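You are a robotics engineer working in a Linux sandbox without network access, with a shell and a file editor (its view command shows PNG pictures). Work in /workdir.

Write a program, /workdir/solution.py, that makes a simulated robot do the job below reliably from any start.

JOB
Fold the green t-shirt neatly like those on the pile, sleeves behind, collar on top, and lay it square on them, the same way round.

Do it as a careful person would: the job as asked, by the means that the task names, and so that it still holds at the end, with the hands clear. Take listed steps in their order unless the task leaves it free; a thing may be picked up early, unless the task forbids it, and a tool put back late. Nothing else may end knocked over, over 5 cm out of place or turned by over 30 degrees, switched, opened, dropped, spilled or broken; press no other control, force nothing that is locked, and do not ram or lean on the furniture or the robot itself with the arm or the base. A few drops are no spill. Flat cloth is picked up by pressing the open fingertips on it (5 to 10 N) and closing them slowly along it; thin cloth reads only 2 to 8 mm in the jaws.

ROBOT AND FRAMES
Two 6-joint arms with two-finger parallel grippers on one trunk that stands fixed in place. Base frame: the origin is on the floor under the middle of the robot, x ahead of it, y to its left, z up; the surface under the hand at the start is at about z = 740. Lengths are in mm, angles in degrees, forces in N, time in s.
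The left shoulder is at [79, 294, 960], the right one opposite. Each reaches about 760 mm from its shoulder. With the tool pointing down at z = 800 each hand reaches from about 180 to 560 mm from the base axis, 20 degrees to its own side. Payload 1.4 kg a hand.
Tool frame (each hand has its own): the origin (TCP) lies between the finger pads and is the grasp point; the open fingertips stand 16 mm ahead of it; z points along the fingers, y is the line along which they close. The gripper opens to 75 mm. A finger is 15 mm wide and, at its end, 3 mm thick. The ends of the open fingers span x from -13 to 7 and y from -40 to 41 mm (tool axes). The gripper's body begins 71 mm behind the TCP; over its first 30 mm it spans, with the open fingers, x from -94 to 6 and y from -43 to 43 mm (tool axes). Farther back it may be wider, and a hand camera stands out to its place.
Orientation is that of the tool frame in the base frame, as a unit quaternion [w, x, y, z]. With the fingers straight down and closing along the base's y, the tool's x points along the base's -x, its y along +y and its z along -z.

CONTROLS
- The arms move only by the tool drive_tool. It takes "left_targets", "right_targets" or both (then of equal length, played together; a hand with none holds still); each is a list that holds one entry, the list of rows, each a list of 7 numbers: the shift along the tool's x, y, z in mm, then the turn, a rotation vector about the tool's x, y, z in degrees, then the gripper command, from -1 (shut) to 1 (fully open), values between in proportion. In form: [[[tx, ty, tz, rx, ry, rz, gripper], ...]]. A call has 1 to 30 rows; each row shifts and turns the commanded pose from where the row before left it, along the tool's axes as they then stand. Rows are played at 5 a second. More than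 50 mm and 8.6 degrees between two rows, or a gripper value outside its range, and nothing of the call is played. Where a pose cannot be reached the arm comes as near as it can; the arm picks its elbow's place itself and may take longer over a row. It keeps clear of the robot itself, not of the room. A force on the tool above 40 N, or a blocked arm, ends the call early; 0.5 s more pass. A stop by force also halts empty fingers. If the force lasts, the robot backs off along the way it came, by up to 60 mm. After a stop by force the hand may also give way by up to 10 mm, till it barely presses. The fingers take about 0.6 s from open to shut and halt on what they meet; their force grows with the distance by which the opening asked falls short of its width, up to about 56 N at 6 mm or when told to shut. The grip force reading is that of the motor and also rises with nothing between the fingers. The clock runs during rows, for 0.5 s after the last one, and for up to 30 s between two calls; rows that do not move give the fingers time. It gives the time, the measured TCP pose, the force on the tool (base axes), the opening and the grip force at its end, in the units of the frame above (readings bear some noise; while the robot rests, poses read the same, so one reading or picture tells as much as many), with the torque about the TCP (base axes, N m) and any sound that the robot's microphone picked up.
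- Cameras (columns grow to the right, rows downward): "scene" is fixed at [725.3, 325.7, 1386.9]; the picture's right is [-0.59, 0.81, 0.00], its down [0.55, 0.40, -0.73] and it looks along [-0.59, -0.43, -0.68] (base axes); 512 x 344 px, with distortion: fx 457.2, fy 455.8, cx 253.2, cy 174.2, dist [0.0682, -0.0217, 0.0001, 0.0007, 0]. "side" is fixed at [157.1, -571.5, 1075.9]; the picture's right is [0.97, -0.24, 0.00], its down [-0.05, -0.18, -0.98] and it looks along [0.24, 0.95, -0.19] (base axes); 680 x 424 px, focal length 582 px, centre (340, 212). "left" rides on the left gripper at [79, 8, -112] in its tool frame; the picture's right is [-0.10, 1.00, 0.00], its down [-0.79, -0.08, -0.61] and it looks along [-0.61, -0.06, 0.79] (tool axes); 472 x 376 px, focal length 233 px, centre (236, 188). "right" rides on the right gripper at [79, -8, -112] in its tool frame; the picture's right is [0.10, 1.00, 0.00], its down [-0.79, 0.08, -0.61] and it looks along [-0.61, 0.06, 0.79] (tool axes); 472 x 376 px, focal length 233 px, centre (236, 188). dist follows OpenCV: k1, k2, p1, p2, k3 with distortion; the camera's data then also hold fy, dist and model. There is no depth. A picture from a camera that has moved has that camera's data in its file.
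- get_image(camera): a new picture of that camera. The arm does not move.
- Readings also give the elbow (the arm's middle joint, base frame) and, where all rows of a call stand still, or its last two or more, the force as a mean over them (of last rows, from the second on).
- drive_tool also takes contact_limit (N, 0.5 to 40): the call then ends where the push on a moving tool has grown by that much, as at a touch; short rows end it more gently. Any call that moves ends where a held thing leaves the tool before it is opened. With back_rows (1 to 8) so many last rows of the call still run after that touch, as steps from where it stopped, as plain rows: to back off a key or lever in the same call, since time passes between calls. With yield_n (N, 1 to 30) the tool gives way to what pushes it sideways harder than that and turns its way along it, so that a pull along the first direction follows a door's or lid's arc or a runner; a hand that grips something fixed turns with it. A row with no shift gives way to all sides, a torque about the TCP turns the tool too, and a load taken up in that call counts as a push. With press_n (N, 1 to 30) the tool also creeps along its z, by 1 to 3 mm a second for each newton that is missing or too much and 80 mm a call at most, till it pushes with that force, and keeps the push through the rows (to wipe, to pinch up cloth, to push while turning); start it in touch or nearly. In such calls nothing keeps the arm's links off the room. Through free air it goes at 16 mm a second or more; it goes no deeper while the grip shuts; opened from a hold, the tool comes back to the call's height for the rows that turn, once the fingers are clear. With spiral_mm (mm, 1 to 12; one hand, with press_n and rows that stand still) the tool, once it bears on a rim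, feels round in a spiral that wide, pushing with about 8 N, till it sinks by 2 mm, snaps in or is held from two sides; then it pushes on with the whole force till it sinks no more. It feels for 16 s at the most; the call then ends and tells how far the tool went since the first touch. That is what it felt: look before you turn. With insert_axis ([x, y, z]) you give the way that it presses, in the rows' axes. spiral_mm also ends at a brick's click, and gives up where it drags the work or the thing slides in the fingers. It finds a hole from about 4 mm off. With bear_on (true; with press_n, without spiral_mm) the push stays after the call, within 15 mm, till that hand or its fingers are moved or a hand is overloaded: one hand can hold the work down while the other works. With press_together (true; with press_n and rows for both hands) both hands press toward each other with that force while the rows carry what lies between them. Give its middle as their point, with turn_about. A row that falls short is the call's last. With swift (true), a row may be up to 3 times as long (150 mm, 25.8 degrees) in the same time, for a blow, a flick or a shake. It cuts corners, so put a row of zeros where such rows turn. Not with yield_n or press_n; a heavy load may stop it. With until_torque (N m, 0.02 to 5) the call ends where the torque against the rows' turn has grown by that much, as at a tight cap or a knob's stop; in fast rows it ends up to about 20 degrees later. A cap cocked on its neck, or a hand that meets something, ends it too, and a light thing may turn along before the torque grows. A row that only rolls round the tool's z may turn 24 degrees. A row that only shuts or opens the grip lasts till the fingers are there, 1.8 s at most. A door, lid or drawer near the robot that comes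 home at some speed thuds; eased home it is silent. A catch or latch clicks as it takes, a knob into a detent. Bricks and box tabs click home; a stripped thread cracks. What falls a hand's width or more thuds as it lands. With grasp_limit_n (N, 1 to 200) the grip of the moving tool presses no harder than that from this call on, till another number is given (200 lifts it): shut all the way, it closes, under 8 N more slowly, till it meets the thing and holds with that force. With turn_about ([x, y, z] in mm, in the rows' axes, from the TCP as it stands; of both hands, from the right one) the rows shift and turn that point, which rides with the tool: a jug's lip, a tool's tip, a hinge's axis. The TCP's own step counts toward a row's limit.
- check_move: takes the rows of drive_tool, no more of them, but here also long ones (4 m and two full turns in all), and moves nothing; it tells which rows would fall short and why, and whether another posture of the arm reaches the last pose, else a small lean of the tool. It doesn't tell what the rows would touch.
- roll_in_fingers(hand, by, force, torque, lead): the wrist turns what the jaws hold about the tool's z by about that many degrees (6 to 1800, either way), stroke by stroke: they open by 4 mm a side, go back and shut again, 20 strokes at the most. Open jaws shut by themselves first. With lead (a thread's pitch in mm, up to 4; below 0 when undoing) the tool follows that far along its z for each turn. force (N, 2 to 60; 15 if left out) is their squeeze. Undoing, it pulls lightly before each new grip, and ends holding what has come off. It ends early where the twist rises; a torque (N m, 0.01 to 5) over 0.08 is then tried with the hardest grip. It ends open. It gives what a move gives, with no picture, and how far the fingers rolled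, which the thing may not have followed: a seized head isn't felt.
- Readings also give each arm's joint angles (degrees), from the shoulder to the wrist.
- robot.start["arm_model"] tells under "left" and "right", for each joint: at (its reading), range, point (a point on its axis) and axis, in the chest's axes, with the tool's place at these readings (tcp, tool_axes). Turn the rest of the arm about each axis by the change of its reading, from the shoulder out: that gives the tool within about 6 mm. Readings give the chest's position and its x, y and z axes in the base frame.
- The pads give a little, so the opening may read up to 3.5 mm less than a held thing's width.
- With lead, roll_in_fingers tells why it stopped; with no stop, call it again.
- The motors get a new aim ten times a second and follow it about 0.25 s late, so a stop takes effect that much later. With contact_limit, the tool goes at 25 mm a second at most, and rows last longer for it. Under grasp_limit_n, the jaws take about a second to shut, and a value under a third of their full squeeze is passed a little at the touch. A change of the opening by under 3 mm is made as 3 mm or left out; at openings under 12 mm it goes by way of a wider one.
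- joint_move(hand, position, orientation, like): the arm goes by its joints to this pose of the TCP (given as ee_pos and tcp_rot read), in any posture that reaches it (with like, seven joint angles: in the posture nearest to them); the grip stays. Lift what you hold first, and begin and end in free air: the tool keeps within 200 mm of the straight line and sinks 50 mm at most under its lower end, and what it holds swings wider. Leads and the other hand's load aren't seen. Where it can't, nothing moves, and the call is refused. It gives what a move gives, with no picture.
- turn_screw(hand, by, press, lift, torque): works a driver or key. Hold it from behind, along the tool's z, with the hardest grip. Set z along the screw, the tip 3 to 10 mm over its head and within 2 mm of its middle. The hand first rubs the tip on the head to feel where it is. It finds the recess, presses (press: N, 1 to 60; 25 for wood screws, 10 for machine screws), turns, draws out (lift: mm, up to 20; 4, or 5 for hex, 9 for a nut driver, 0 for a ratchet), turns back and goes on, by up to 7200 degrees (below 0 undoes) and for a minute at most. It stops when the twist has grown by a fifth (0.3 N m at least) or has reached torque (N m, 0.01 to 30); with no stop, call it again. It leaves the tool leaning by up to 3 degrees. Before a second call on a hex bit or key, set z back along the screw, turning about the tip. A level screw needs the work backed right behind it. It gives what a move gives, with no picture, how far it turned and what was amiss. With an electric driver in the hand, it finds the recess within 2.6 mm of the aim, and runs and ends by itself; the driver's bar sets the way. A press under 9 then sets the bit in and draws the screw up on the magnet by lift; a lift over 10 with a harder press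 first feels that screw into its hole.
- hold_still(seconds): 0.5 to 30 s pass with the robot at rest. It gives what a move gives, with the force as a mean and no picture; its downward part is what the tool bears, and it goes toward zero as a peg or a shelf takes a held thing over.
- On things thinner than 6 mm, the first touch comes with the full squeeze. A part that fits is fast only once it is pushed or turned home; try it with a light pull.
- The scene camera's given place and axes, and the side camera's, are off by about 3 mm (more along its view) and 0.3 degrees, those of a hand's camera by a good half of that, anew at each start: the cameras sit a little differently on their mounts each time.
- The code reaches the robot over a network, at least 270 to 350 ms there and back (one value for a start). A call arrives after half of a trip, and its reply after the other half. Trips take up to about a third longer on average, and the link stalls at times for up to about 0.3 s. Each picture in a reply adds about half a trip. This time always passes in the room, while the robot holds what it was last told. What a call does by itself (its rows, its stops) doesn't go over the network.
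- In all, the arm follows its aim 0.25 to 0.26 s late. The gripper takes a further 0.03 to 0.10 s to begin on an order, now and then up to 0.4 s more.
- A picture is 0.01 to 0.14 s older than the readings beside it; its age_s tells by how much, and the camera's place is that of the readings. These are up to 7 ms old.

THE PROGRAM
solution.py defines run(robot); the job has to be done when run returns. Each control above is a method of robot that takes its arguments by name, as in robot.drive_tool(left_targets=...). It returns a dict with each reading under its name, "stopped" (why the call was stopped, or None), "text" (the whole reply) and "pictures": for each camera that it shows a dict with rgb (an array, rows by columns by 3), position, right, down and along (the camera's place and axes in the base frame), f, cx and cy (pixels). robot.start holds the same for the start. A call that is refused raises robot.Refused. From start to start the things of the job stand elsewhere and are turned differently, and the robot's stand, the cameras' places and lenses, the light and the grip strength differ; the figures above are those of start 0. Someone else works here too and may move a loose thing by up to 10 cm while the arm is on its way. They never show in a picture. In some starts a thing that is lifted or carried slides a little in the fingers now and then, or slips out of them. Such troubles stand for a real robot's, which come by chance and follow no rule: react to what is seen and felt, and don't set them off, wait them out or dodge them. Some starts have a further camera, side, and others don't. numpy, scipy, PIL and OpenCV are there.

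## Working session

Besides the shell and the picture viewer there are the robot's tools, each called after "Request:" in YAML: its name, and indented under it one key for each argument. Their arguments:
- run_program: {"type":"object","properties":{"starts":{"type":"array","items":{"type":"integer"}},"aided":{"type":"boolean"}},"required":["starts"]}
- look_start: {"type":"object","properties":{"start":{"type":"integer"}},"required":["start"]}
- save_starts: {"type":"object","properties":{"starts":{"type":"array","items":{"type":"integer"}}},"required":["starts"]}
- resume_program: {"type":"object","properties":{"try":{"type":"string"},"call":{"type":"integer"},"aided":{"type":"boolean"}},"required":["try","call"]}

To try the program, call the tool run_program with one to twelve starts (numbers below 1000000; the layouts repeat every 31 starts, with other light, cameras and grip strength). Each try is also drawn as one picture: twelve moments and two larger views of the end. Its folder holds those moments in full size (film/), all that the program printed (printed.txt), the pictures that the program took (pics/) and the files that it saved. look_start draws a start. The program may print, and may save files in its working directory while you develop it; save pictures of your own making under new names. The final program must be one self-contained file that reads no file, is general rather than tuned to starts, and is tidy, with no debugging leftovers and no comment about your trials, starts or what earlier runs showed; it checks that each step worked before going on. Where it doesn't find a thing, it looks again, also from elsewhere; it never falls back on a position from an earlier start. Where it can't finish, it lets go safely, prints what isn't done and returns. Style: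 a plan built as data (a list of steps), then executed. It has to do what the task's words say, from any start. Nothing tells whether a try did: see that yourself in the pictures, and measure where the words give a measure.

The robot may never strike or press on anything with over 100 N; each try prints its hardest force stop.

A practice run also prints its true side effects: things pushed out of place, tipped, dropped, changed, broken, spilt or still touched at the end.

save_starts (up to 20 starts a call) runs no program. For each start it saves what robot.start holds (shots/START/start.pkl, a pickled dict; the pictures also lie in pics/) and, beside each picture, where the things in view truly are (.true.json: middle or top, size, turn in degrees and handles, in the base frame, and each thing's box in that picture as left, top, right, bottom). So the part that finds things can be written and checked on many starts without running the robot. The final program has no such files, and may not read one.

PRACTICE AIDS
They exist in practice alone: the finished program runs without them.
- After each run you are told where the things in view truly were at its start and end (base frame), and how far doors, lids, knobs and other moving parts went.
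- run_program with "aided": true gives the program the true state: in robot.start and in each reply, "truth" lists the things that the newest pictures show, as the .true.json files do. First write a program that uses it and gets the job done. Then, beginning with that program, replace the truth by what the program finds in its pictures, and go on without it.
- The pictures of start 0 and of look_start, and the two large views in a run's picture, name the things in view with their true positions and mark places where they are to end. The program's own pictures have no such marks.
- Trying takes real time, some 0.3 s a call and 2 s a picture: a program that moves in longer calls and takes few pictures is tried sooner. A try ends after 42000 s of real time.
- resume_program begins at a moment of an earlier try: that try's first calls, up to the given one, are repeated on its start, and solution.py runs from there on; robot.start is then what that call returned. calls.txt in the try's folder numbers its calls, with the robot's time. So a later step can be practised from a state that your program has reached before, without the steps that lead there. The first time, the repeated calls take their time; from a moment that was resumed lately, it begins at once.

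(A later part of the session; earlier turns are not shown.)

```bash
cd /workdir; cat src/f_hands.py src/d_arms.py
```

```text
# ---------------------------------------------------------------- handling cloth

PARKED = [-25, 5, 75, 84, 90, 60]
FULL_REACH = 668.           # from a shoulder, for a hand that may lean as it likes
NEAREST_X = 240.            # a hand keeps this far ahead of the trunk
HELD_GAP = 1.2              # the jaws read more than this on cloth
FINGERTIPS = np.array([(x, y, 0.) for x in (-13, 7) for y in (-30, 30)])


def tips_at(xy, z, R, grip=None):
    """The waypoint that puts the fingertips at a place."""
    return np.array([*xy, z]) - TIP * R[:, 2], R, grip


def pinch_axes(hand, xy, yaw, period=180., other=None):
    """Axes that close along the table, as near to yaw and as upright as reach and the other arm allow."""
    out = heading(xy - shoulder(hand)[:2])
    first = out - 110 + (yaw - out + 110) % 5
    y, lean = (a.ravel() for a in np.meshgrid(first + np.arange(0, 220, 5.), np.arange(-30, 51, 5.)))
    R = np.array([tool(*c) for c in zip(y, lean)])
    ease = np.min([slack(hand, np.array([*xy, TABLE_Z + dz]) - TIP * R[:, :, 2], R) for dz in (-3, 45)], 0)
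    cost = np.abs(wrap(y - yaw, period)) + .7 * np.abs(lean) + .15 * np.abs(y - out) + 8 * np.clip(4 - ease, 0, None)
    if other is not None:
        cost += crowding(clearance(hand, np.array([*xy, TABLE_Z]) - TIP * R[:, :, 2], R, other))
    if ease.max() < 0:
        raise Trouble("the cloth is out of the %s hand's reach" % hand)
    return R[np.where(ease < 0, np.inf, cost).argmin()]


def touching(R):
    """The height of the fingertips as they meet cloth on the table."""
    return TABLE_Z + 3 - min(FINGERTIPS @ R[2])


def pressing(hand, xy):
    """How much deeper a hand aims to press on it; the farther an arm is stretched, the softer it is."""
    return np.clip((reach(hand, xy) / 100) ** 2, 8, 15)


def room_for(hand, xy, R):
    """The space that an arm takes as it comes down on a place and presses on it."""
    back = unit(shoulder(hand)[:2] - xy) - compass(yaw_of(R))
    return np.vstack([skeleton(hand, *tips_at(xy + short * back, TABLE_Z + dz, R)[:2])
                      for short, dz in ((10, -20), (0, 55), (0, 110))])


class Hands(Arms):
    """Pinching, carrying and laying down."""

    def holds(self, hand):
        return self.grip[hand] < -.9 and HELD_GAP < self.gap(hand) < 20

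    def tips(self, hand):
        p, R = self.at(hand)
        return p + TIP * R[:, 2]

    def must(self, done):
        if not done and self.reply["stopped"]:
            raise Trouble("a move was stopped: %s" % self.reply["stopped"])

    def park(self, *hands):
        self.must(self.posture({h: PARKED for h in hands}))

    def hover(self, grasps, opening, z=TABLE_Z + 105):
        """grasps: for each hand the place and the axes that it is to come down with."""
        goals = {}
        for h, (xy, R) in grasps.items():
            p, out = tips_at(xy, z, R)[0], heading(xy - shoulder(h)[:2])
            if slack(h, p, R) < 3:
                R = steer(h, R, [np.r_[xy, z]], [out + wrap(yaw_of(R) - out)])[0]
            goals[h] = ik(h, *self.command(h, *tips_at(xy, z, R)[:2]))[0]
        self.must(self.posture(goals, opening))

    def pinch(self, grasps, least=HELD_GAP, onward=(0., 0.)):
        """Presses the open fingertips on the cloth and closes them along it.
        If the jaws then read less than least, they try again, a step onward."""
        opening = {h: self.grip[h] for h in grasps}
        touch = {h: touching(R) for h, (_, R) in grasps.items()}
        self.slant.update({h: -np.degrees(np.arcsin(R[2, 0])) for h, (_, R) in grasps.items()})
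        self.must(self.move({h: [tips_at(xy, touch[h] + dz, R) for dz in (40, 9)] for h, (xy, R) in grasps.items()}))
        grasps = {h: (xy + .8 * np.clip(xy - self.tips(h)[:2], -10, 10), R) for h, (xy, R) in grasps.items()}
        for attempt in range(3):
            ways = {}
            for h, (xy, R) in grasps.items():
                z = touch[h] - pressing(h, xy) * (1 + attempt / 4)
                ways[h] = [tips_at(xy, step, R) for step in np.linspace(touch[h] + 9, z, 4)[1:]]
                for k, share in enumerate(np.minimum(np.arange(1, 9) / 7, 1)):
                    grip = opening[h] - share * (1 + opening[h])
                    ways[h].append(tips_at(xy, z, R @ turn(UP, .25 * (-1) ** k), grip))
            self.move(ways)
            enough = least if attempt < 2 else HELD_GAP
            grasps = {h: g for h, g in grasps.items() if not (self.holds(h) and self.gap(h) > enough)}
            if not grasps:
                return
            self.must(self.move({h: [tips_at(xy, touch[h] + dz, R, opening[h]) for dz in (-3, 0, 3, 9)]
                                 for h, (xy, R) in grasps.items()}))
            grasps = {h: (xy + onward, R) for h, (xy, R) in grasps.items()}
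        raise Again("the fingers did not get hold of the cloth")

    def wipe(self, grasps, goals):
        """Presses the open fingertips on the cloth and slides it along the table."""
        down, along, up = {}, {}, {}
        for h, (xy, R) in grasps.items():
            last = pinch_axes(h, np.array(goals[h]), yaw_of(R), 360)
            down[h] = [tips_at(xy, touching(R) + dz, R) for dz in (40, 9, 3, -3, -pressing(h, xy))]
            along[h] = [tips_at(goals[h], touching(last) - pressing(h, goals[h]), last)]
            up[h] = [tips_at(goals[h], touching(last) + dz, last) for dz in (10, 70)]
        self.must(self.move(down) and self.move(along, 22.) and self.move(up))

    def haul(self, tracks, avoid=None):
        """Carries cloth along the tracks and checks that it is still held."""
        done = self.carry(tracks, avoid=avoid)
        if not all(self.holds(h) for h in tracks):
            raise Trouble("the cloth slipped out of the fingers")
        self.must(done)

    def join(self, hand, grasp, opening, **options):
        """The other hand holds the cloth already; it leans out of the way, and this one pinches too."""
        held = OTHER[hand]
        self.haul({held: [(*self.tips(held)[:2], TABLE_Z + dz, yaw_of(self.aim(held)[1])) for dz in (10, 13, 16)]},
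                  room_for(hand, *grasp))
        self.hover({hand: grasp}, opening)
        self.pinch({hand: grasp}, **options)

    def haul_pair(self, way, span, twist):
        """way: for the middle between the hands x, y, z and, unless zero, the heading;
        twist: each hand's yaw against the heading."""
        way = [(*w, 0)[:4] for w in way]
        self.haul({h: [(*Frame((x, y), deg).at(0, SIGN[h] * span / 2), z, deg + twist[h]) for x, y, z, deg in way]
                   for h in HANDS})

    def span(self):
        return float(np.linalg.norm(self.tips("left") - self.tips("right")))

    def stretch(self, middle, span, longest, twist):
        """Draws the hands apart until the cloth between them is taut; returns its length."""
        for span in np.arange(span, longest, 22.):
            if span - self.span() < 0:
                continue
            self.haul_pair([middle], span, twist)
            if span - self.span() > 24:
                return self.span()
        raise Trouble("the hands do not hold the two ends of one edge")

    def release(self, *hands, opening=-.2):
        self.must(self.move({h: [(self.aim(h)[0] + UP * dz, self.aim(h)[1], opening) for dz in (1.5, 3, 6, 70)]
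                             for h in hands}))


# ---------------------------------------------------------------- moving

# Outer points of the gripper's body and camera (tool axes), and the leans that a carrying hand may take.
BODY = np.array([(100, 0, -112), (85, 0, -90), (-94, 50, -71), (-94, -50, -71), (6, 50, -71), (6, -50, -71),
                 (-44, 70, -110), (-44, -70, -110), (-90, 0, -200), (0, 0, -240)], float)
LEANS = np.array([(a, b, 0) for a in np.arange(-96, 97, 8.) for b in np.arange(-96, 97, 8.) if np.hypot(a, b) < 97])
LEANING = Rot.from_rotvec(LEANS, degrees=True).as_matrix()
GIVES = np.array([0, 12, -12, 25, -25, 45, -45, 80, -80])       # by which its yaw may give way
ARMS_APART = 156.           # the least distance between the two arms' middle lines


def slack(hand, p, R):
    """How comfortably the arm takes this pose, clear of table and stand; below zero it cannot."""
    q, spare = ik(hand, p, R)
    wrist = np.asarray(p, float) - R @ WRIST_TO_TCP - shoulder(hand)
    body = np.asarray(p, float)[..., None, :] + BODY @ np.swapaxes(R, -1, -2)
    over_stand = np.maximum(body[..., 0] - STAND[0], body[..., 2] - STAND[1] - 55)
    room = np.minimum(body[..., 2] - TABLE_Z, over_stand).min(-1) - 10
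    return np.min([spare / 2, (q - LOW).min(-1), (HIGH - q).min(-1), 110 - np.abs(q[..., 0]), room / 2,
                   np.hypot(wrist[..., 0], wrist[..., 1]) / 4 - 20], axis=0)


def crowding(distance):
    """The cost of the arms coming this near to each other."""
    return 2 * excess(ARMS_APART + 6 - distance) + .8 * excess(ARMS_APART + 26 - distance)


def steer(hand, R, points, yaws, others=None, slant=0., arms=None):
    """Tool axes along a path of the fingertips, as upright and as steady as reach allows. Where the other hand carries too,
    the cloth's line between them keeps the direction in the fingers that it had when pinched at this slant.
    arms: the other arm's skeleton at each point, to keep clear of."""
    last, cost, trail = R[None], np.zeros(1), []
    for k, (p, yaw) in enumerate(zip(points, yaws)):
        tools = np.concatenate([LEANING @ tool(yaw + give) for give in GIVES])
        own = (np.add.outer(.8 * np.abs(GIVES), np.linalg.norm(LEANS, axis=1) / 3).ravel()
               + 4 * excess(6 - slack(hand, p - TIP * tools[..., 2], tools)) ** 2)
        if others is not None:
            line, span = unit(others[k] - p), np.linalg.norm(others[k] - p)
            askew = np.degrees(np.arccos(np.clip(tools @ (line @ tool(yaw, slant)) @ line, -1, 1)))
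            own += askew * 150 / span + 3 * excess(tools @ [-44, 0, -80 - TIP] @ line - (span - ARMS_APART) / 2)
        best = np.argsort(own)[:700]
        tools, own = tools[best], own[best]
        if arms is not None:
            own = own + crowding(clearance(hand, p - TIP * tools[..., 2], tools, arms[k]))
        swing = np.degrees(np.arccos(np.clip((tools.reshape(-1, 9) @ last.reshape(-1, 9).T - 1) / 2, -1, 1)))
        total = cost + swing ** 2 / 8
        trail.append((tools, total.argmin(1)))
        last, cost = tools, total.min(1) + own
    k, axes = int(cost.argmin()), []
    for tools, before in trail[::-1]:
        axes.append(tools[k])
        k = before[k]
    return axes[::-1]


def yaw_of(R):
    """The tool's turn about the vertical, its lean taken out."""
    upright = turn(np.cross(R[:, 2], -UP), np.degrees(np.arccos(np.clip(-R[2, 2], -1, 1)))) @ R
    return heading(-upright[:, 0])


def blend(a, b, share):
    """The pose part of the way from a to b."""
    r = rotvec(a[1].T @ b[1])
    return a[0] + share * (b[0] - a[0]), a[1] @ turn(r, share * np.linalg.norm(r))


class Arms:
    """Drives both arms in true base coordinates, through the rig's calibration."""

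    def __init__(self, robot, rig):
        self.robot, self.rig, self.reply = robot, rig, robot.start
        self.sent = {h: self.read(h) for h in HANDS}
        self.grip = {h: 1. for h in HANDS}
        self.slant = {h: 0. for h in HANDS}

    def read(self, hand):
        return np.array(self.reply[hand + "_ee_pos"], float), quat(self.reply[hand + "_tcp_rot"])

    def true(self, hand, pose):
        return fk(hand, self.rig.true_joints(hand, ik(hand, *pose)[0]))

    def at(self, hand):
        return self.true(hand, self.read(hand))

    def aim(self, hand):
        return self.true(hand, self.sent[hand])

    def gap(self, hand):
        return float(self.reply[hand + "_finger_gap"])

    def force(self, hand):
        return np.array(self.reply[hand + "_ft_force"], float)

    def command(self, hand, p, R):
        q = self.rig.read_joints(hand, ik(hand, p, R)[0])
        return fk(hand, np.clip(q, LOW + [1, 1, 16, 1, 1, 1], HIGH - 1))

    def play(self, paths, **options):
        """paths: for each hand a list of (commanded place, axes, grip), one a row. False if it ended early."""
        count = max(len(path) for path in paths.values())
        for first in range(0, count, 30):
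            rows = {}
            for h, path in paths.items():
                rows[h + "_targets"] = [[]]
                for p, R, g in (path + [path[-1]] * (count - len(path)))[first:first + 30]:
                    p0, R0 = self.sent[h]
                    rows[h + "_targets"][0].append([float(v) for v in (*R0.T @ (p - p0), *rotvec(R0.T @ R), g)])
                    self.sent[h], self.grip[h] = (p, R), g
            self.reply = self.robot.drive_tool(**rows, **options)
            if self.reply["stopped"] or "out of reach" in self.reply["text"]:
                self.sent.update({h: self.read(h) for h in paths})
                return False
        return True

    @staticmethod
    def cut(starts, between, step, angle):
        """Cuts a move into as few rows as keep every hand within a row's limits."""
        def size(a, b):
            return max(max(np.linalg.norm(b[h][0] - a[h][0]) / step,
                           np.linalg.norm(rotvec(a[h][1].T @ b[h][1])) / angle) for h in starts)

        shares = np.linspace(0, 1, 9)
        fine = [starts] + [{h: between(h, t) for h in starts} for t in shares[1:]]
        length = np.cumsum([0] + [size(a, b) + 1e-6 for a, b in zip(fine, fine[1:])])
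        rows, last = [], starts
        for t in np.interp(np.linspace(0, length[-1], int(1.02 * length[-1]) + 2)[1:], length, shares):
            row = {h: between(h, t) for h in starts}
            parts = int(size(last, row) / 1.03) + 1
            rows += [{h: (*blend(last[h], row[h], (i + 1) / parts), row[h][2]) for h in starts} for i in range(parts)]
            last = row
        return {h: [row[h] for row in rows] for h in starts}

    def route(self, ways, step):
        """ways: for each hand equally many waypoints (true place, axes, grip or None)."""
        paths = {h: [] for h in ways}
        last = {h: (*self.aim(h), self.grip[h]) for h in ways}
        for k in range(len(next(iter(ways.values())))):
            goal = {h: (np.asarray(w[k][0], float), w[k][1], last[h][2] if w[k][2] is None else w[k][2])
                    for h, w in ways.items()}

            def between(h, t):
                return (*self.command(h, *blend(last[h], goal[h], t)), goal[h][2])

            starts = {h: paths[h][-1] if paths[h] else self.sent[h] for h in ways}
            for h, rows in self.cut(starts, between, step, 8.2).items():
                paths[h] += rows
            last = goal
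        return paths

    def move(self, ways, step=45.):
        return self.play(self.route(ways, step))

    def carry(self, tracks, step=45., grip=None, avoid=None):
        """tracks: for each hand equally many places (x, y, z) of the fingertips, each with a new yaw as a fourth
        number if it turns. A hand that goes alone keeps clear of the other arm, as it stands or as given."""
        marks = {}
        for h, track in tracks.items():
            p, R = self.aim(h)
            out = heading(p - shoulder(h))
            marks[h] = [np.r_[p + TIP * R[:, 2], out + wrap(yaw_of(R) - out)]]
            for w in track:
                marks[h].append(np.r_[w, marks[h][-1][3]][:4])
        legs = np.max([np.linalg.norm(np.diff(m, axis=0) * [1, 1, 1, step / 8], axis=1) for m in marks.values()], 0)
        counts = np.ceil(legs / (2 * step) + 1e-6).astype(int)
        fine = {h: np.vstack([np.linspace(a, b, n + 1)[1:] for a, b, n in zip(m, m[1:], counts)])
                for h, m in marks.items()}
        ways = {}
        for h in list(fine) if len(fine) == 1 else ["left", "right", "left"]:
            f, o = fine[h], OTHER[h]
            if o in fine:
                others, arms = fine[o][:, :3], [skeleton(o, p, R) for p, R, _ in ways[o]] if o in ways else None
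            else:
                others, arms = None, [skeleton(o, *self.aim(o)) if avoid is None else avoid] * len(f)
            axes = steer(h, self.aim(h)[1], f[:, :3], f[:, 3], others, self.slant[h], arms)
            ways[h] = [(w[:3] - TIP * R[:, 2], R, grip) for w, R in zip(f, axes)]
        return self.move(ways, step * 1.05)

    def posture(self, goals, grip=1.):
        """Goes by the joints to the given readings."""
        now = {h: ik(h, *self.sent[h])[0] for h in goals}
        rows = self.cut({h: self.sent[h] for h in goals},
                        lambda h, t: (*fk(h, now[h] + t * (np.array(goals[h]) - now[h])), grip), 80., 18.)
        return self.play(rows, swift=True)

    def look(self, camera):
        return self.rig.view(camera, self.robot.get_image(camera=camera)["pictures"][camera])
```

```bash
cd /workdir; cat src/e_cloth.py src/dev.py
```

```text
# ---------------------------------------------------------------- finding the shirts

# A flat t-shirt, from the middle of its lettering: to the side seams, the hem and the collar's peaks.
SEAM, HEM, PEAK = 240., 412., 266.


class Frame:
    """A place and a heading on the table; its own coordinates run ahead and to the left."""

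    def __init__(self, origin, deg):
        self.origin, self.heading = np.array(origin, float), float(deg)

    def at(self, ahead, left=0.):
        return self.origin + spin(self.heading) @ [ahead, left]

    def local(self, points):
        return (points - self.origin) @ spin(self.heading)

    def box(self, length, width):
        return np.array([self.at(a * length / 2, b * width / 2) for a, b in ((1, 1), (1, -1), (-1, -1), (-1, 1))])


def outside_box(points, frame, length, width):
    """How far points lie outside an oblong; below zero they lie within it."""
    over = np.abs(frame.local(points)) - [length / 2, width / 2]
    return np.linalg.norm(excess(over), axis=-1) + np.minimum(over.max(-1), 0)


class Blob:
    """A patch of cloth in a top view."""

    def __init__(self, mask):
        self.mask = mask
        self.points = TopView.place(np.argwhere(mask)[:, ::-1])
        self.area = len(self.points) * TopView.CELL ** 2
        self.middle = self.points.mean(0)
        rim = max(cv2.findContours(np.uint8(mask), cv2.RETR_EXTERNAL, cv2.CHAIN_APPROX_NONE)[0], key=len)
        self.rim = TopView.place(rim[:, 0])
        self.field = (ndi.distance_transform_edt(~mask) - ndi.distance_transform_edt(mask) + mask - .5) * TopView.CELL

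    def outside(self, points):
        """How far points lie outside the cloth; below zero they lie on it."""
        cells = TopView.cell(points)
        return ndi.map_coordinates(self.field, [cells[..., 1], cells[..., 0]], order=1, mode="nearest")

    def extreme(self, deg, near=None, within=1e9):
        """The rim's farthest point toward a heading, if asked only among those near a place."""
        rim = self.rim if near is None else self.rim[np.linalg.norm(self.rim - near, axis=1) < within]
        if len(rim) == 0:
            raise Again("the cloth is not where it was expected")
        far = rim @ compass(deg)
        return rim[far > far.max() - 1.5].mean(0)

    def long_axis(self):
        return heading(np.linalg.eigh(np.cov(self.points.T))[1][:, 1])


def patches(mask):
    """The patches of a mask that are large enough to be a shirt, the largest first."""
    label, count = ndi.label(mask)
    sizes = np.bincount(label.ravel(), minlength=count + 1)[1:] * TopView.CELL ** 2
    return [Blob(label == i + 1) for i in np.argsort(-sizes) if sizes[i] > 15000]


def footprint(corners):
    return cv2.fillPoly(np.zeros(TopView.SHAPE, np.uint8), [np.int32(np.round(TopView.cell(corners)))], 1) > 0


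class Heap:
    """A dropped shirt: it tapers to a tip, and at its broad end a shoulder and a corner of the hem show."""

    def __init__(self, blob):
        def breadth(deg):
            ahead = blob.points @ compass(deg)
            return np.sum(ahead > ahead.max() - 110)

        pointed = min((blob.long_axis(), blob.long_axis() + 180), key=breadth)
        self.rim, self.tip = blob.rim, blob.extreme(pointed)
        self.axis = heading(blob.middle - self.tip)
        self.shoulder_out, self.hem_out = self.axis - 52, self.axis + 70
        self.shoulder = blob.extreme(self.shoulder_out, blob.middle + 190 * compass(self.axis - 25), 110)
        self.hem = blob.extreme(self.hem_out, blob.middle + 145 * compass(self.axis + 58), 45)


def read_lettering(view, sign, z):
    """The line of white letters under the yellow sign on a shirt's chest, as a frame that heads for the collar;
    None if the picture does not show all of it."""
    near = sign + np.stack(np.mgrid[-140:140, -140:140], -1)
    uv = view.project(np.float32(np.dstack([near, np.full(near.shape[:2], z)])))
    seen = cv2.remap(np.uint8(view.unblocked()), uv, None, cv2.INTER_NEAREST) > 0
    blue = cv2.remap(np.float32(view.rgb[..., 2]), uv, None, cv2.INTER_LINEAR, borderMode=cv2.BORDER_REPLICATE) + 4
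    ink = near[seen & (blue > 1.45 * cv2.morphologyEx(blue, cv2.MORPH_OPEN, disc(15)))]
    if len(ink) < 600:
        return None
    line = max((Frame(sign - below * compass(deg), deg) for deg in range(0, 360, 6) for below in (44, 54, 64)),
               key=lambda frame: np.sum(outside_box(ink[::5], frame, 24, 190) < 0))
    for _ in range(3):
        letters = ink[outside_box(ink, line, 36, 210) < 0]
        if len(letters) < 600:
            return None
        upward = heading(np.linalg.eigh(np.cov(letters.T))[1][:, 0])
        ends = np.percentile(line.local(letters), [1, 99], axis=0)
        line = Frame(line.at(*ends.mean(0)), line.heading + wrap(upward - line.heading, 180))
    whole = seen[outside_box(near, line, 30, 190) < 0].all() and 140 < np.ptp(ends[:, 1]) < 195
    return line if whole else None


class Shirt(Frame):
    """A shirt that lies face up, whole or folded, measured from the middle of its lettering."""

    def __init__(self, blob, readings):
        upward = np.median([compass(line.heading) for line in readings], axis=0)
        super().__init__(np.median([line.origin for line in readings], axis=0), heading(upward))
        self.blob = blob

    def room(self, ahead, left, deg):
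        """How far the cloth goes on from a point of the shirt, toward a heading against the collar's."""
        steps = np.arange(600.)
        beyond = self.blob.outside(self.at(ahead, left) + steps[:, None] * compass(self.heading + deg)) > 0
        return float(steps[beyond.argmax()])


class Oblong(Frame):
    """A folded shirt, or a pile of them: its middle, the heading of its collar, and its measures."""

    def __init__(self, blob, collar):
        super().__init__(blob.middle, collar)
        for band in (30, 10, 5):
            rim = self.local(blob.rim)
            back, front = rim[:, 0].min(), rim[:, 0].max()
            flank = rim[(rim[:, 0] > back + 45) & (rim[:, 0] < front - 65)]
            self.sides = [self.line(flank[flank[:, 1] * sign > 0], band) for sign in (1, -1)]
            slope, offset = np.mean(self.sides, axis=0)
            rear = rim[(np.abs(rim[:, 1] - offset) < 90) & (rim[:, 0] < 0)]
            back = np.median(rear[:, 0]) if len(rear) else back
            self.origin, self.heading = self.at((back + front) / 2, offset), self.heading + np.degrees(np.arctan(slope))
        self.rim = rim = self.local(blob.rim)
        self.peaks = np.array([self.foremost(*sorted((30 * sign, 120 * sign))) for sign in (1, -1)])
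        self.length = float(self.peaks[:, 0].mean() + (front - back) / 2)
        self.back, self.width = float(back - front) / 2, float(self.sides[0][1] - self.sides[1][1])
        self.neck = float(self.peaks[:, 1].mean())
        self.dip = float(self.peaks[:, 0].mean() - self.foremost(self.neck - 12, self.neck + 12)[0])
        self.fill = blob.area / (self.length * self.width)

    @staticmethod
    def line(points, band):
        if len(points) < 20:
            raise Again("the folded shirt has no straight sides")
        fit = np.polyfit(*points.T, 1)
        for _ in range(4):
            fit = np.polyfit(*points.T, 1, w=1 / np.hypot(1, (np.polyval(fit, points[:, 0]) - points[:, 1]) / band))
        return fit

    def foremost(self, right, left):
        rim = self.rim[(self.rim[:, 1] > right) & (self.rim[:, 1] < left)]
        if len(rim) == 0:
            raise Again("the folded shirt shows no collar")
        return rim[rim[:, 0] > rim[:, 0].max() - 1.5].mean(0)

    def placed(self, spot):
        """The same thing, expected at another spot."""
        other = copy.copy(self)
        other.origin, other.heading = spot.origin, spot.heading
        return other

    def outline(self, margin=0.):
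        return self.box(self.length + 2 * margin, self.width + 2 * margin)

    def still_in(self, cloth):
        """Whether it lies where it lay, though other cloth may now touch it."""
        around = footprint(self.outline(30)) & ~footprint(self.outline(10))
        return cloth[footprint(self.outline(-10))].mean() > .96 and cloth[around].mean() < .3


def find_pile(cloth, last=None):
    """The neatest oblong in a mask, or the one nearest to where it last was; cloth that touches it is cut away."""
    found = []
    for core in patches(cv2.morphologyEx(np.uint8(cloth), cv2.MORPH_OPEN, disc(35)) > 0):
        (col, row), (a, b), deg = cv2.minAreaRect(np.float32(TopView.cell(core.rim)))
        frame = Frame(TopView.place((col, row)), -90 - deg + (90 if b > a else 0))
        if core.area > .85 * a * b * TopView.CELL ** 2:
            box = frame.box(max(a, b) * TopView.CELL + 50, min(a, b) * TopView.CELL + 14)
            blob = patches(cloth & footprint(box))[0]
            found.append(max((Oblong(blob, wrap(frame.heading + flip)) for flip in (0, 180)),
                             key=lambda o: -abs(wrap(o.heading - last.heading)) if last else o.dip - abs(o.heading) / 9))
    found = [o for o in found if not last or np.linalg.norm(o.origin - last.origin) < 220]
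    if not found:
        raise Again("the pile is not in sight")
    return max(found, key=lambda o: -np.linalg.norm(o.origin - last.origin) if last else o.fill)


# ---- development tracer
import os, re, time, glob, pickle, signal, traceback
class Watchdog(BaseException): pass
def _bark(*a): raise Watchdog()
DRY = os.getcwd().startswith('/tmp/dry'); _T0 = time.time(); WALL = 14000; LAST = 99; FIRST = None; SNAP = True
START = int((re.findall(r'start(\d+)', os.getcwd()) or [-1])[-1])
np.set_printoptions(precision=1, suppress=True, linewidth=200)
_log = open('log.txt', 'a'); _calls = [0]; _n = [0]; STEP = ['']; NOTE = []; TRUTH = {}
def log(*a): print(*a, file=_log, flush=True)
def note(*a): log('#', *a); NOTE.append(' '.join(map(str, a)))
def rnd(x): return np.round(np.asarray(x, float)).astype(int).tolist()
class Counting:
    def __init__(s, r): s._r = r; s.start = r.start; s.Refused = r.Refused
    def __getattr__(s, k):
        f = getattr(s._r, k)
        def g(**kw):
            if time.time() - _T0 > WALL: raise Watchdog()
            _calls[0] += 1; r = f(**kw); s.clock = r.get('clock', getattr(s, 'clock', 0))
            if k == 'get_image':
                for t in r.get('truth') or []:
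                    key = t['name'] + ('' if 'own_corners' in t else str(round(t['centre'][2] / 20)))
                    if TRUTH.get(key) != {a: b for a, b in t.items() if a != 'box'}: TRUTH[key] = {a: b for a, b in t.items() if a != 'box'}; open('truth.txt', 'a').write(repr((_calls[0], STEP[0], key, TRUTH[key])) + '\n')
            return r
        return g
_play = Arms.play
def _traced(self, paths, **kw):
    n = max(map(len, paths.values())); g = lambda h, i: (paths[h][min(i, len(paths[h]) - 1)] if h in paths else self.sent[h])[:2]
    c = min(float(clearance('left', *g('left', i), skeleton('right', *g('right', i)))) for i in range(n)); sl = min(float(slack(h, *w[:2])) for h in paths for w in paths[h])
    low = min(w[0][2] for p in paths.values() for w in p); x = min(w[0][0] for p in paths.values() for w in p)
    self0 = {h: self.sent[h][0][2] for h in paths}
    t = time.time(); want = {h: p[-1] for h, p in paths.items()}; ok = _play(self, paths, **kw)
    odd = [l for l in self.reply['text'].split('\n') if l and not l.startswith(('left_', 'right_', 'chest', 'clock')) and 'joints allow' not in l and not l.startswith('stops so far')]
    log('c%d %.0fs r%.0f n%d' % (_calls[0], self.reply['clock'], time.time() - t, n), [o[:130] for o in odd] or '', 'NEAR %d' % c if c < 152 else '', 'SLACK %.0f' % sl if sl < -.5 else '', 'LOWX %d' % x if x < 228 and low < 900 else '', 'DIP %d' % low if kw.get('swift') and low < min(min(self0[h], want[h][0][2]) for h in paths) - 5 and low < 900 else '',
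        *['| %s %s l%d e%s F%s g%.1f' % (h[0], rnd(self.at(h)[0]), np.degrees(np.arccos(-self.at(h)[1][2, 2])), rnd(self.read(h)[0] - want[h][0]), rnd(self.force(h)), self.gap(h)) for h in paths] if low < 1000 or not kw.get('swift') else [])
    if odd and not DRY: NOTE.append('c%d %s' % (_calls[0], odd[0][:70]))
    return ok
Arms.play = _traced
_haul = Hands.haul
def _snapped(self, tracks, *a):
    try: _haul(self, tracks, *a)
    finally:
        if SNAP and not DRY and len(tracks) == 2 and (self.at('left')[0][2] > 1060 or STEP[0] == 'fold_sides' and self.at('left')[0][1] < -150):
            for cam in ('scene', 'side')[:1 + (STEP[0] == 'fold_sides')]:
                try: cv2.imwrite('snap%03d_%s_%s.png' % (_calls[0], STEP[0], cam), np.asarray(self.robot.get_image(camera=cam)['pictures'][cam]['rgb'])[..., 2::-1])
                except self.robot.Refused: pass
Hands.haul = _snapped
def paint(views, z=TABLE_Z + 3):
    T = TopView; rows, cols = np.indices(T.SHAPE, dtype=np.float32); grid = np.stack([T.X0 - T.CELL * rows, T.Y0 - T.CELL * cols, np.full_like(rows, z)], -1)
    colour = np.zeros(T.SHAPE + (3,), np.float32); total = np.zeros(T.SHAPE, np.float32)
    for v in views:
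        uv = v.project(grid); w, g, y = v.classes(); inner = cv2.distanceTransform(np.pad(np.uint8(v.unblocked()), 1), cv2.DIST_L2, 3)[1:-1, 1:-1]
        L = cv2.remap(np.dstack([w | g | y, np.minimum(inner / 10, 1)]).astype(np.float32), uv, None, cv2.INTER_LINEAR)
        ray = grid - np.float32(v.pose[0]); far = np.linalg.norm(ray, axis=-1); weight = L[..., 1] * (np.abs(ray[..., 2]) / far) ** 6 * (2.2 * v.f[0] / far) ** 2
        level = np.median(v.rgb[w], axis=0) if w.sum() > 500 else np.median(v.rgb, axis=(0, 1))
        rgb = cv2.remap(v.rgb, uv, None, cv2.INTER_CUBIC) * np.float32([190, 150, 105] / (level + 1))
        sharp = np.float32(weight ** 6 * (.02 + ndi.maximum_filter(L[..., 0], 9)) ** 3); colour += rgb * sharp[..., None]; total += sharp
    return np.ascontiguousarray(np.uint8(np.clip(colour / (total[..., None] + 1e-30), 0, 255))[..., ::-1])
_pictures = Job.pictures; _pending = []
def flush(job):
    for name, V in _pending:
        z = job.pile_z if name.endswith(('fold_sides', 'return_pile')) else TABLE_Z + 3
        cv2.imwrite(name + '.png', paint(V, z)); top = TopView(V, job.rig.table, z)
        np.savez_compressed(name, cloth=top.cloth, print=top.print, seen=top.seen, calls=[v.call for v in V])
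    _pending.clear()
def _kept(self, postures, hands=HANDS):
    V = _pictures(self, postures, hands)
    if len(V) < 18 and not DRY:
        _pending.append(('top%02d_%s' % (_n[0], STEP[0]), V)); _n[0] += 1
    return V
Job.pictures = _kept
_look = Arms.look
def _numbered(self, cam): v = _look(self, cam); v.call = _calls[0]; return v
Arms.look = _numbered
def inspect(job, tag):
    h, p = job.hands, job.pile
    for name, hand, azs in (('L', 'left', (-75, -60, -45)), ('R', 'right', (75, 60, 45, 30))):
        C = [(p.origin - d * compass(az), z, tool(az + flip, lean, az)) for az in azs for d, z in ((300, 880), (260, 900)) for flip, lean in ((180, 75), (0, 48))]
        c = next((c for c in C if c[0][0] > 245 and min(slack(hand, *tips_at(c[0], c[1] + dz, c[2])[:2]) for dz in (0, 70)) > 3), None)
        if c is None: continue
        h.park(*HANDS); h.hover({hand: (c[0], c[2])}, 1., c[1] + 70); h.move({hand: [tips_at(*c)]}); v = h.look(hand); h.move({hand: [tips_at(c[0], c[1] + 70, c[2])]})
        if not DRY: cv2.imwrite('insp_%s_%s.png' % (tag, name), v.rgb[..., ::-1])
    h.park(*HANDS)
def brief(o): return '%s %.0f L%.0f W%.0f neck%.0f fill%.2f' % (rnd(o.origin), o.heading, o.length, o.width, o.neck, o.fill)
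def watch(cls, name, tell):
    f = getattr(cls, name)
    def g(self, *a, **k):
        r = f(self, *a, **k); tell(self, r, *a); return r
    g.__name__ = name; setattr(cls, name, g)
    for steps in (PLAN, CLOSING): steps[:] = [tuple(g if x is f else x for x in s) for s in steps]
watch(Job, 'see_pile', lambda j, r: log('pile', brief(r)))
watch(Shirt, '__init__', lambda b, r, blob, lines: log('shirt', rnd(b.origin), '%.1f' % b.heading, 'n%d' % len(lines), 'sides', [b.room(CREASE + 20, 0, d) for d in (-90, 90)], 'back', [b.room(0, l, 180) for l in (-SIDE, 0, SIDE)], 'front', [b.room(0, l, 0) for l in (-SIDE, -76, 0, 76, SIDE)]))
watch(Heap, '__init__', lambda h, r, blob: log('heap', rnd([h.tip, h.shoulder, h.hem]), round(h.axis), 'reach', round(reach('right', h.shoulder)), 'area', round(blob.area)))
watch(Hands, 'stretch', lambda h, r, *a: note('span', round(r)))
watch(Hands, 'pinch', lambda h, r, g, *a: log('pinched', [(k, rnd(v[0]), round(yaw_of(v[1])), rnd(h.tips(k)[:2] - v[0]), h.gap(k)) for k, v in g.items()]))
watch(Rig, 'fit', lambda g, r, *a: log('fit %.2f' % r, g.x))
_plan_push = plan_push
def plan_push(pile, home):
    r = _plan_push(pile, home)
    if r: log('push', r[0], r[1], 'e', round(r[2][0][0].local(r[2][0][1][:2])[0]), 'to', rnd(r[2][-1][0].origin), round(r[2][-1][0].heading), 'home', rnd(home.origin), round(home.heading))
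    return r
_attempt = attempt
def attempt(job, action):
    def traced(j):
        try: return action(j)
        except Trouble as e: note(action.__name__, type(e).__name__, e); raise
    if not action.__name__.startswith('see_'): STEP[0] = action.__name__; log('==', STEP[0])
    try: return _attempt(job, traced)
    finally: flush(job)
def pack(o): return (type(o).__name__, {k: pack(v) for k, v in o.__dict__.items()}) if isinstance(o, (Frame, Blob)) else o
def unpack(o):
    if isinstance(o, tuple) and o[0] in ('Frame', 'Oblong', 'Shirt', 'Blob'):
        r = object.__new__(globals()[o[0]]); r.__dict__.update({k: unpack(v) for k, v in o[1].items()}); return r
    return o
def save(job, k):
    h = job.hands
    pickle.dump(dict(k=k, call=_calls[0], clock=h.robot.clock, n=_n[0], rig=job.rig.__dict__, sent=h.sent, grip=h.grip, reply={k: v for k, v in h.reply.items() if k != 'pictures'},
                     job={k: pack(v) for k, v in job.__dict__.items() if k not in ('rig', 'hands', 'views')}), open('step%d.pkl' % k, 'wb'))
    pickle.dump(job.rig.__dict__, open('rig.pkl', 'wb')); log('CHECKPOINT', k, 'call', _calls[0], 'wall', int(time.time() - _T0))
def restore(robot):
    for f in sorted(glob.glob('/workdir/runs/*_start%d/step*.pkl' % START))[::-1]:
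        s = pickle.load(open(f, 'rb'))
        if -.25 < robot.start['clock'] - s['clock'] < 2.5: break
    else: raise SystemExit('no checkpoint')
    job = Job.__new__(Job); job.rig = Rig.__new__(Rig); job.rig.__dict__.update(s['rig']); robot.start = s['reply']; job.hands = Hands(robot, job.rig)
    job.hands.sent, job.hands.grip, job.views = s['sent'], s['grip'], None; job.__dict__.update({k: unpack(v) for k, v in s['job'].items()})
    _calls[0], _n[0] = s['call'], s['n']; robot.clock = s['clock']; log('resumed', f); return job, s['k']
def run(robot):
    try: signal.signal(signal.SIGPROF, _bark); signal.setitimer(signal.ITIMER_PROF, 500, 5)
    except Exception as e: log('no watchdog', e)
    try:
        robot = Counting(robot); job, first = restore(robot) if robot.start['clock'] > 1 else (Job(robot), 0)
        for k, step in list(enumerate(PLAN))[first:LAST]:
            ok = execute(job, [step])
            if step[1].__name__ == 'fold_sides' and job.half is None: inspect(job, 'a')
            if not ok: break
            save(job, k + 1)
            if step[1].__name__ == 'fold_sides': note('stack', brief(job.pile))
            if step[1].__name__ == 'fold_across': note('staging', rnd(job.staging.origin), job.staging.heading)
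        if LAST > len(PLAN):
            execute(job, CLOSING)
        if job.home: note('home', rnd(job.pile.origin - job.home.origin), round(job.pile.heading - job.home.heading))
    except BaseException:
        log(traceback.format_exc()); print(traceback.format_exc()[-400:])
    finally:
        try: signal.setitimer(signal.ITIMER_PROF, 0)
        except Exception: pass
    log('wall', int(time.time() - _T0)); print('; '.join(NOTE)[-420:])
```

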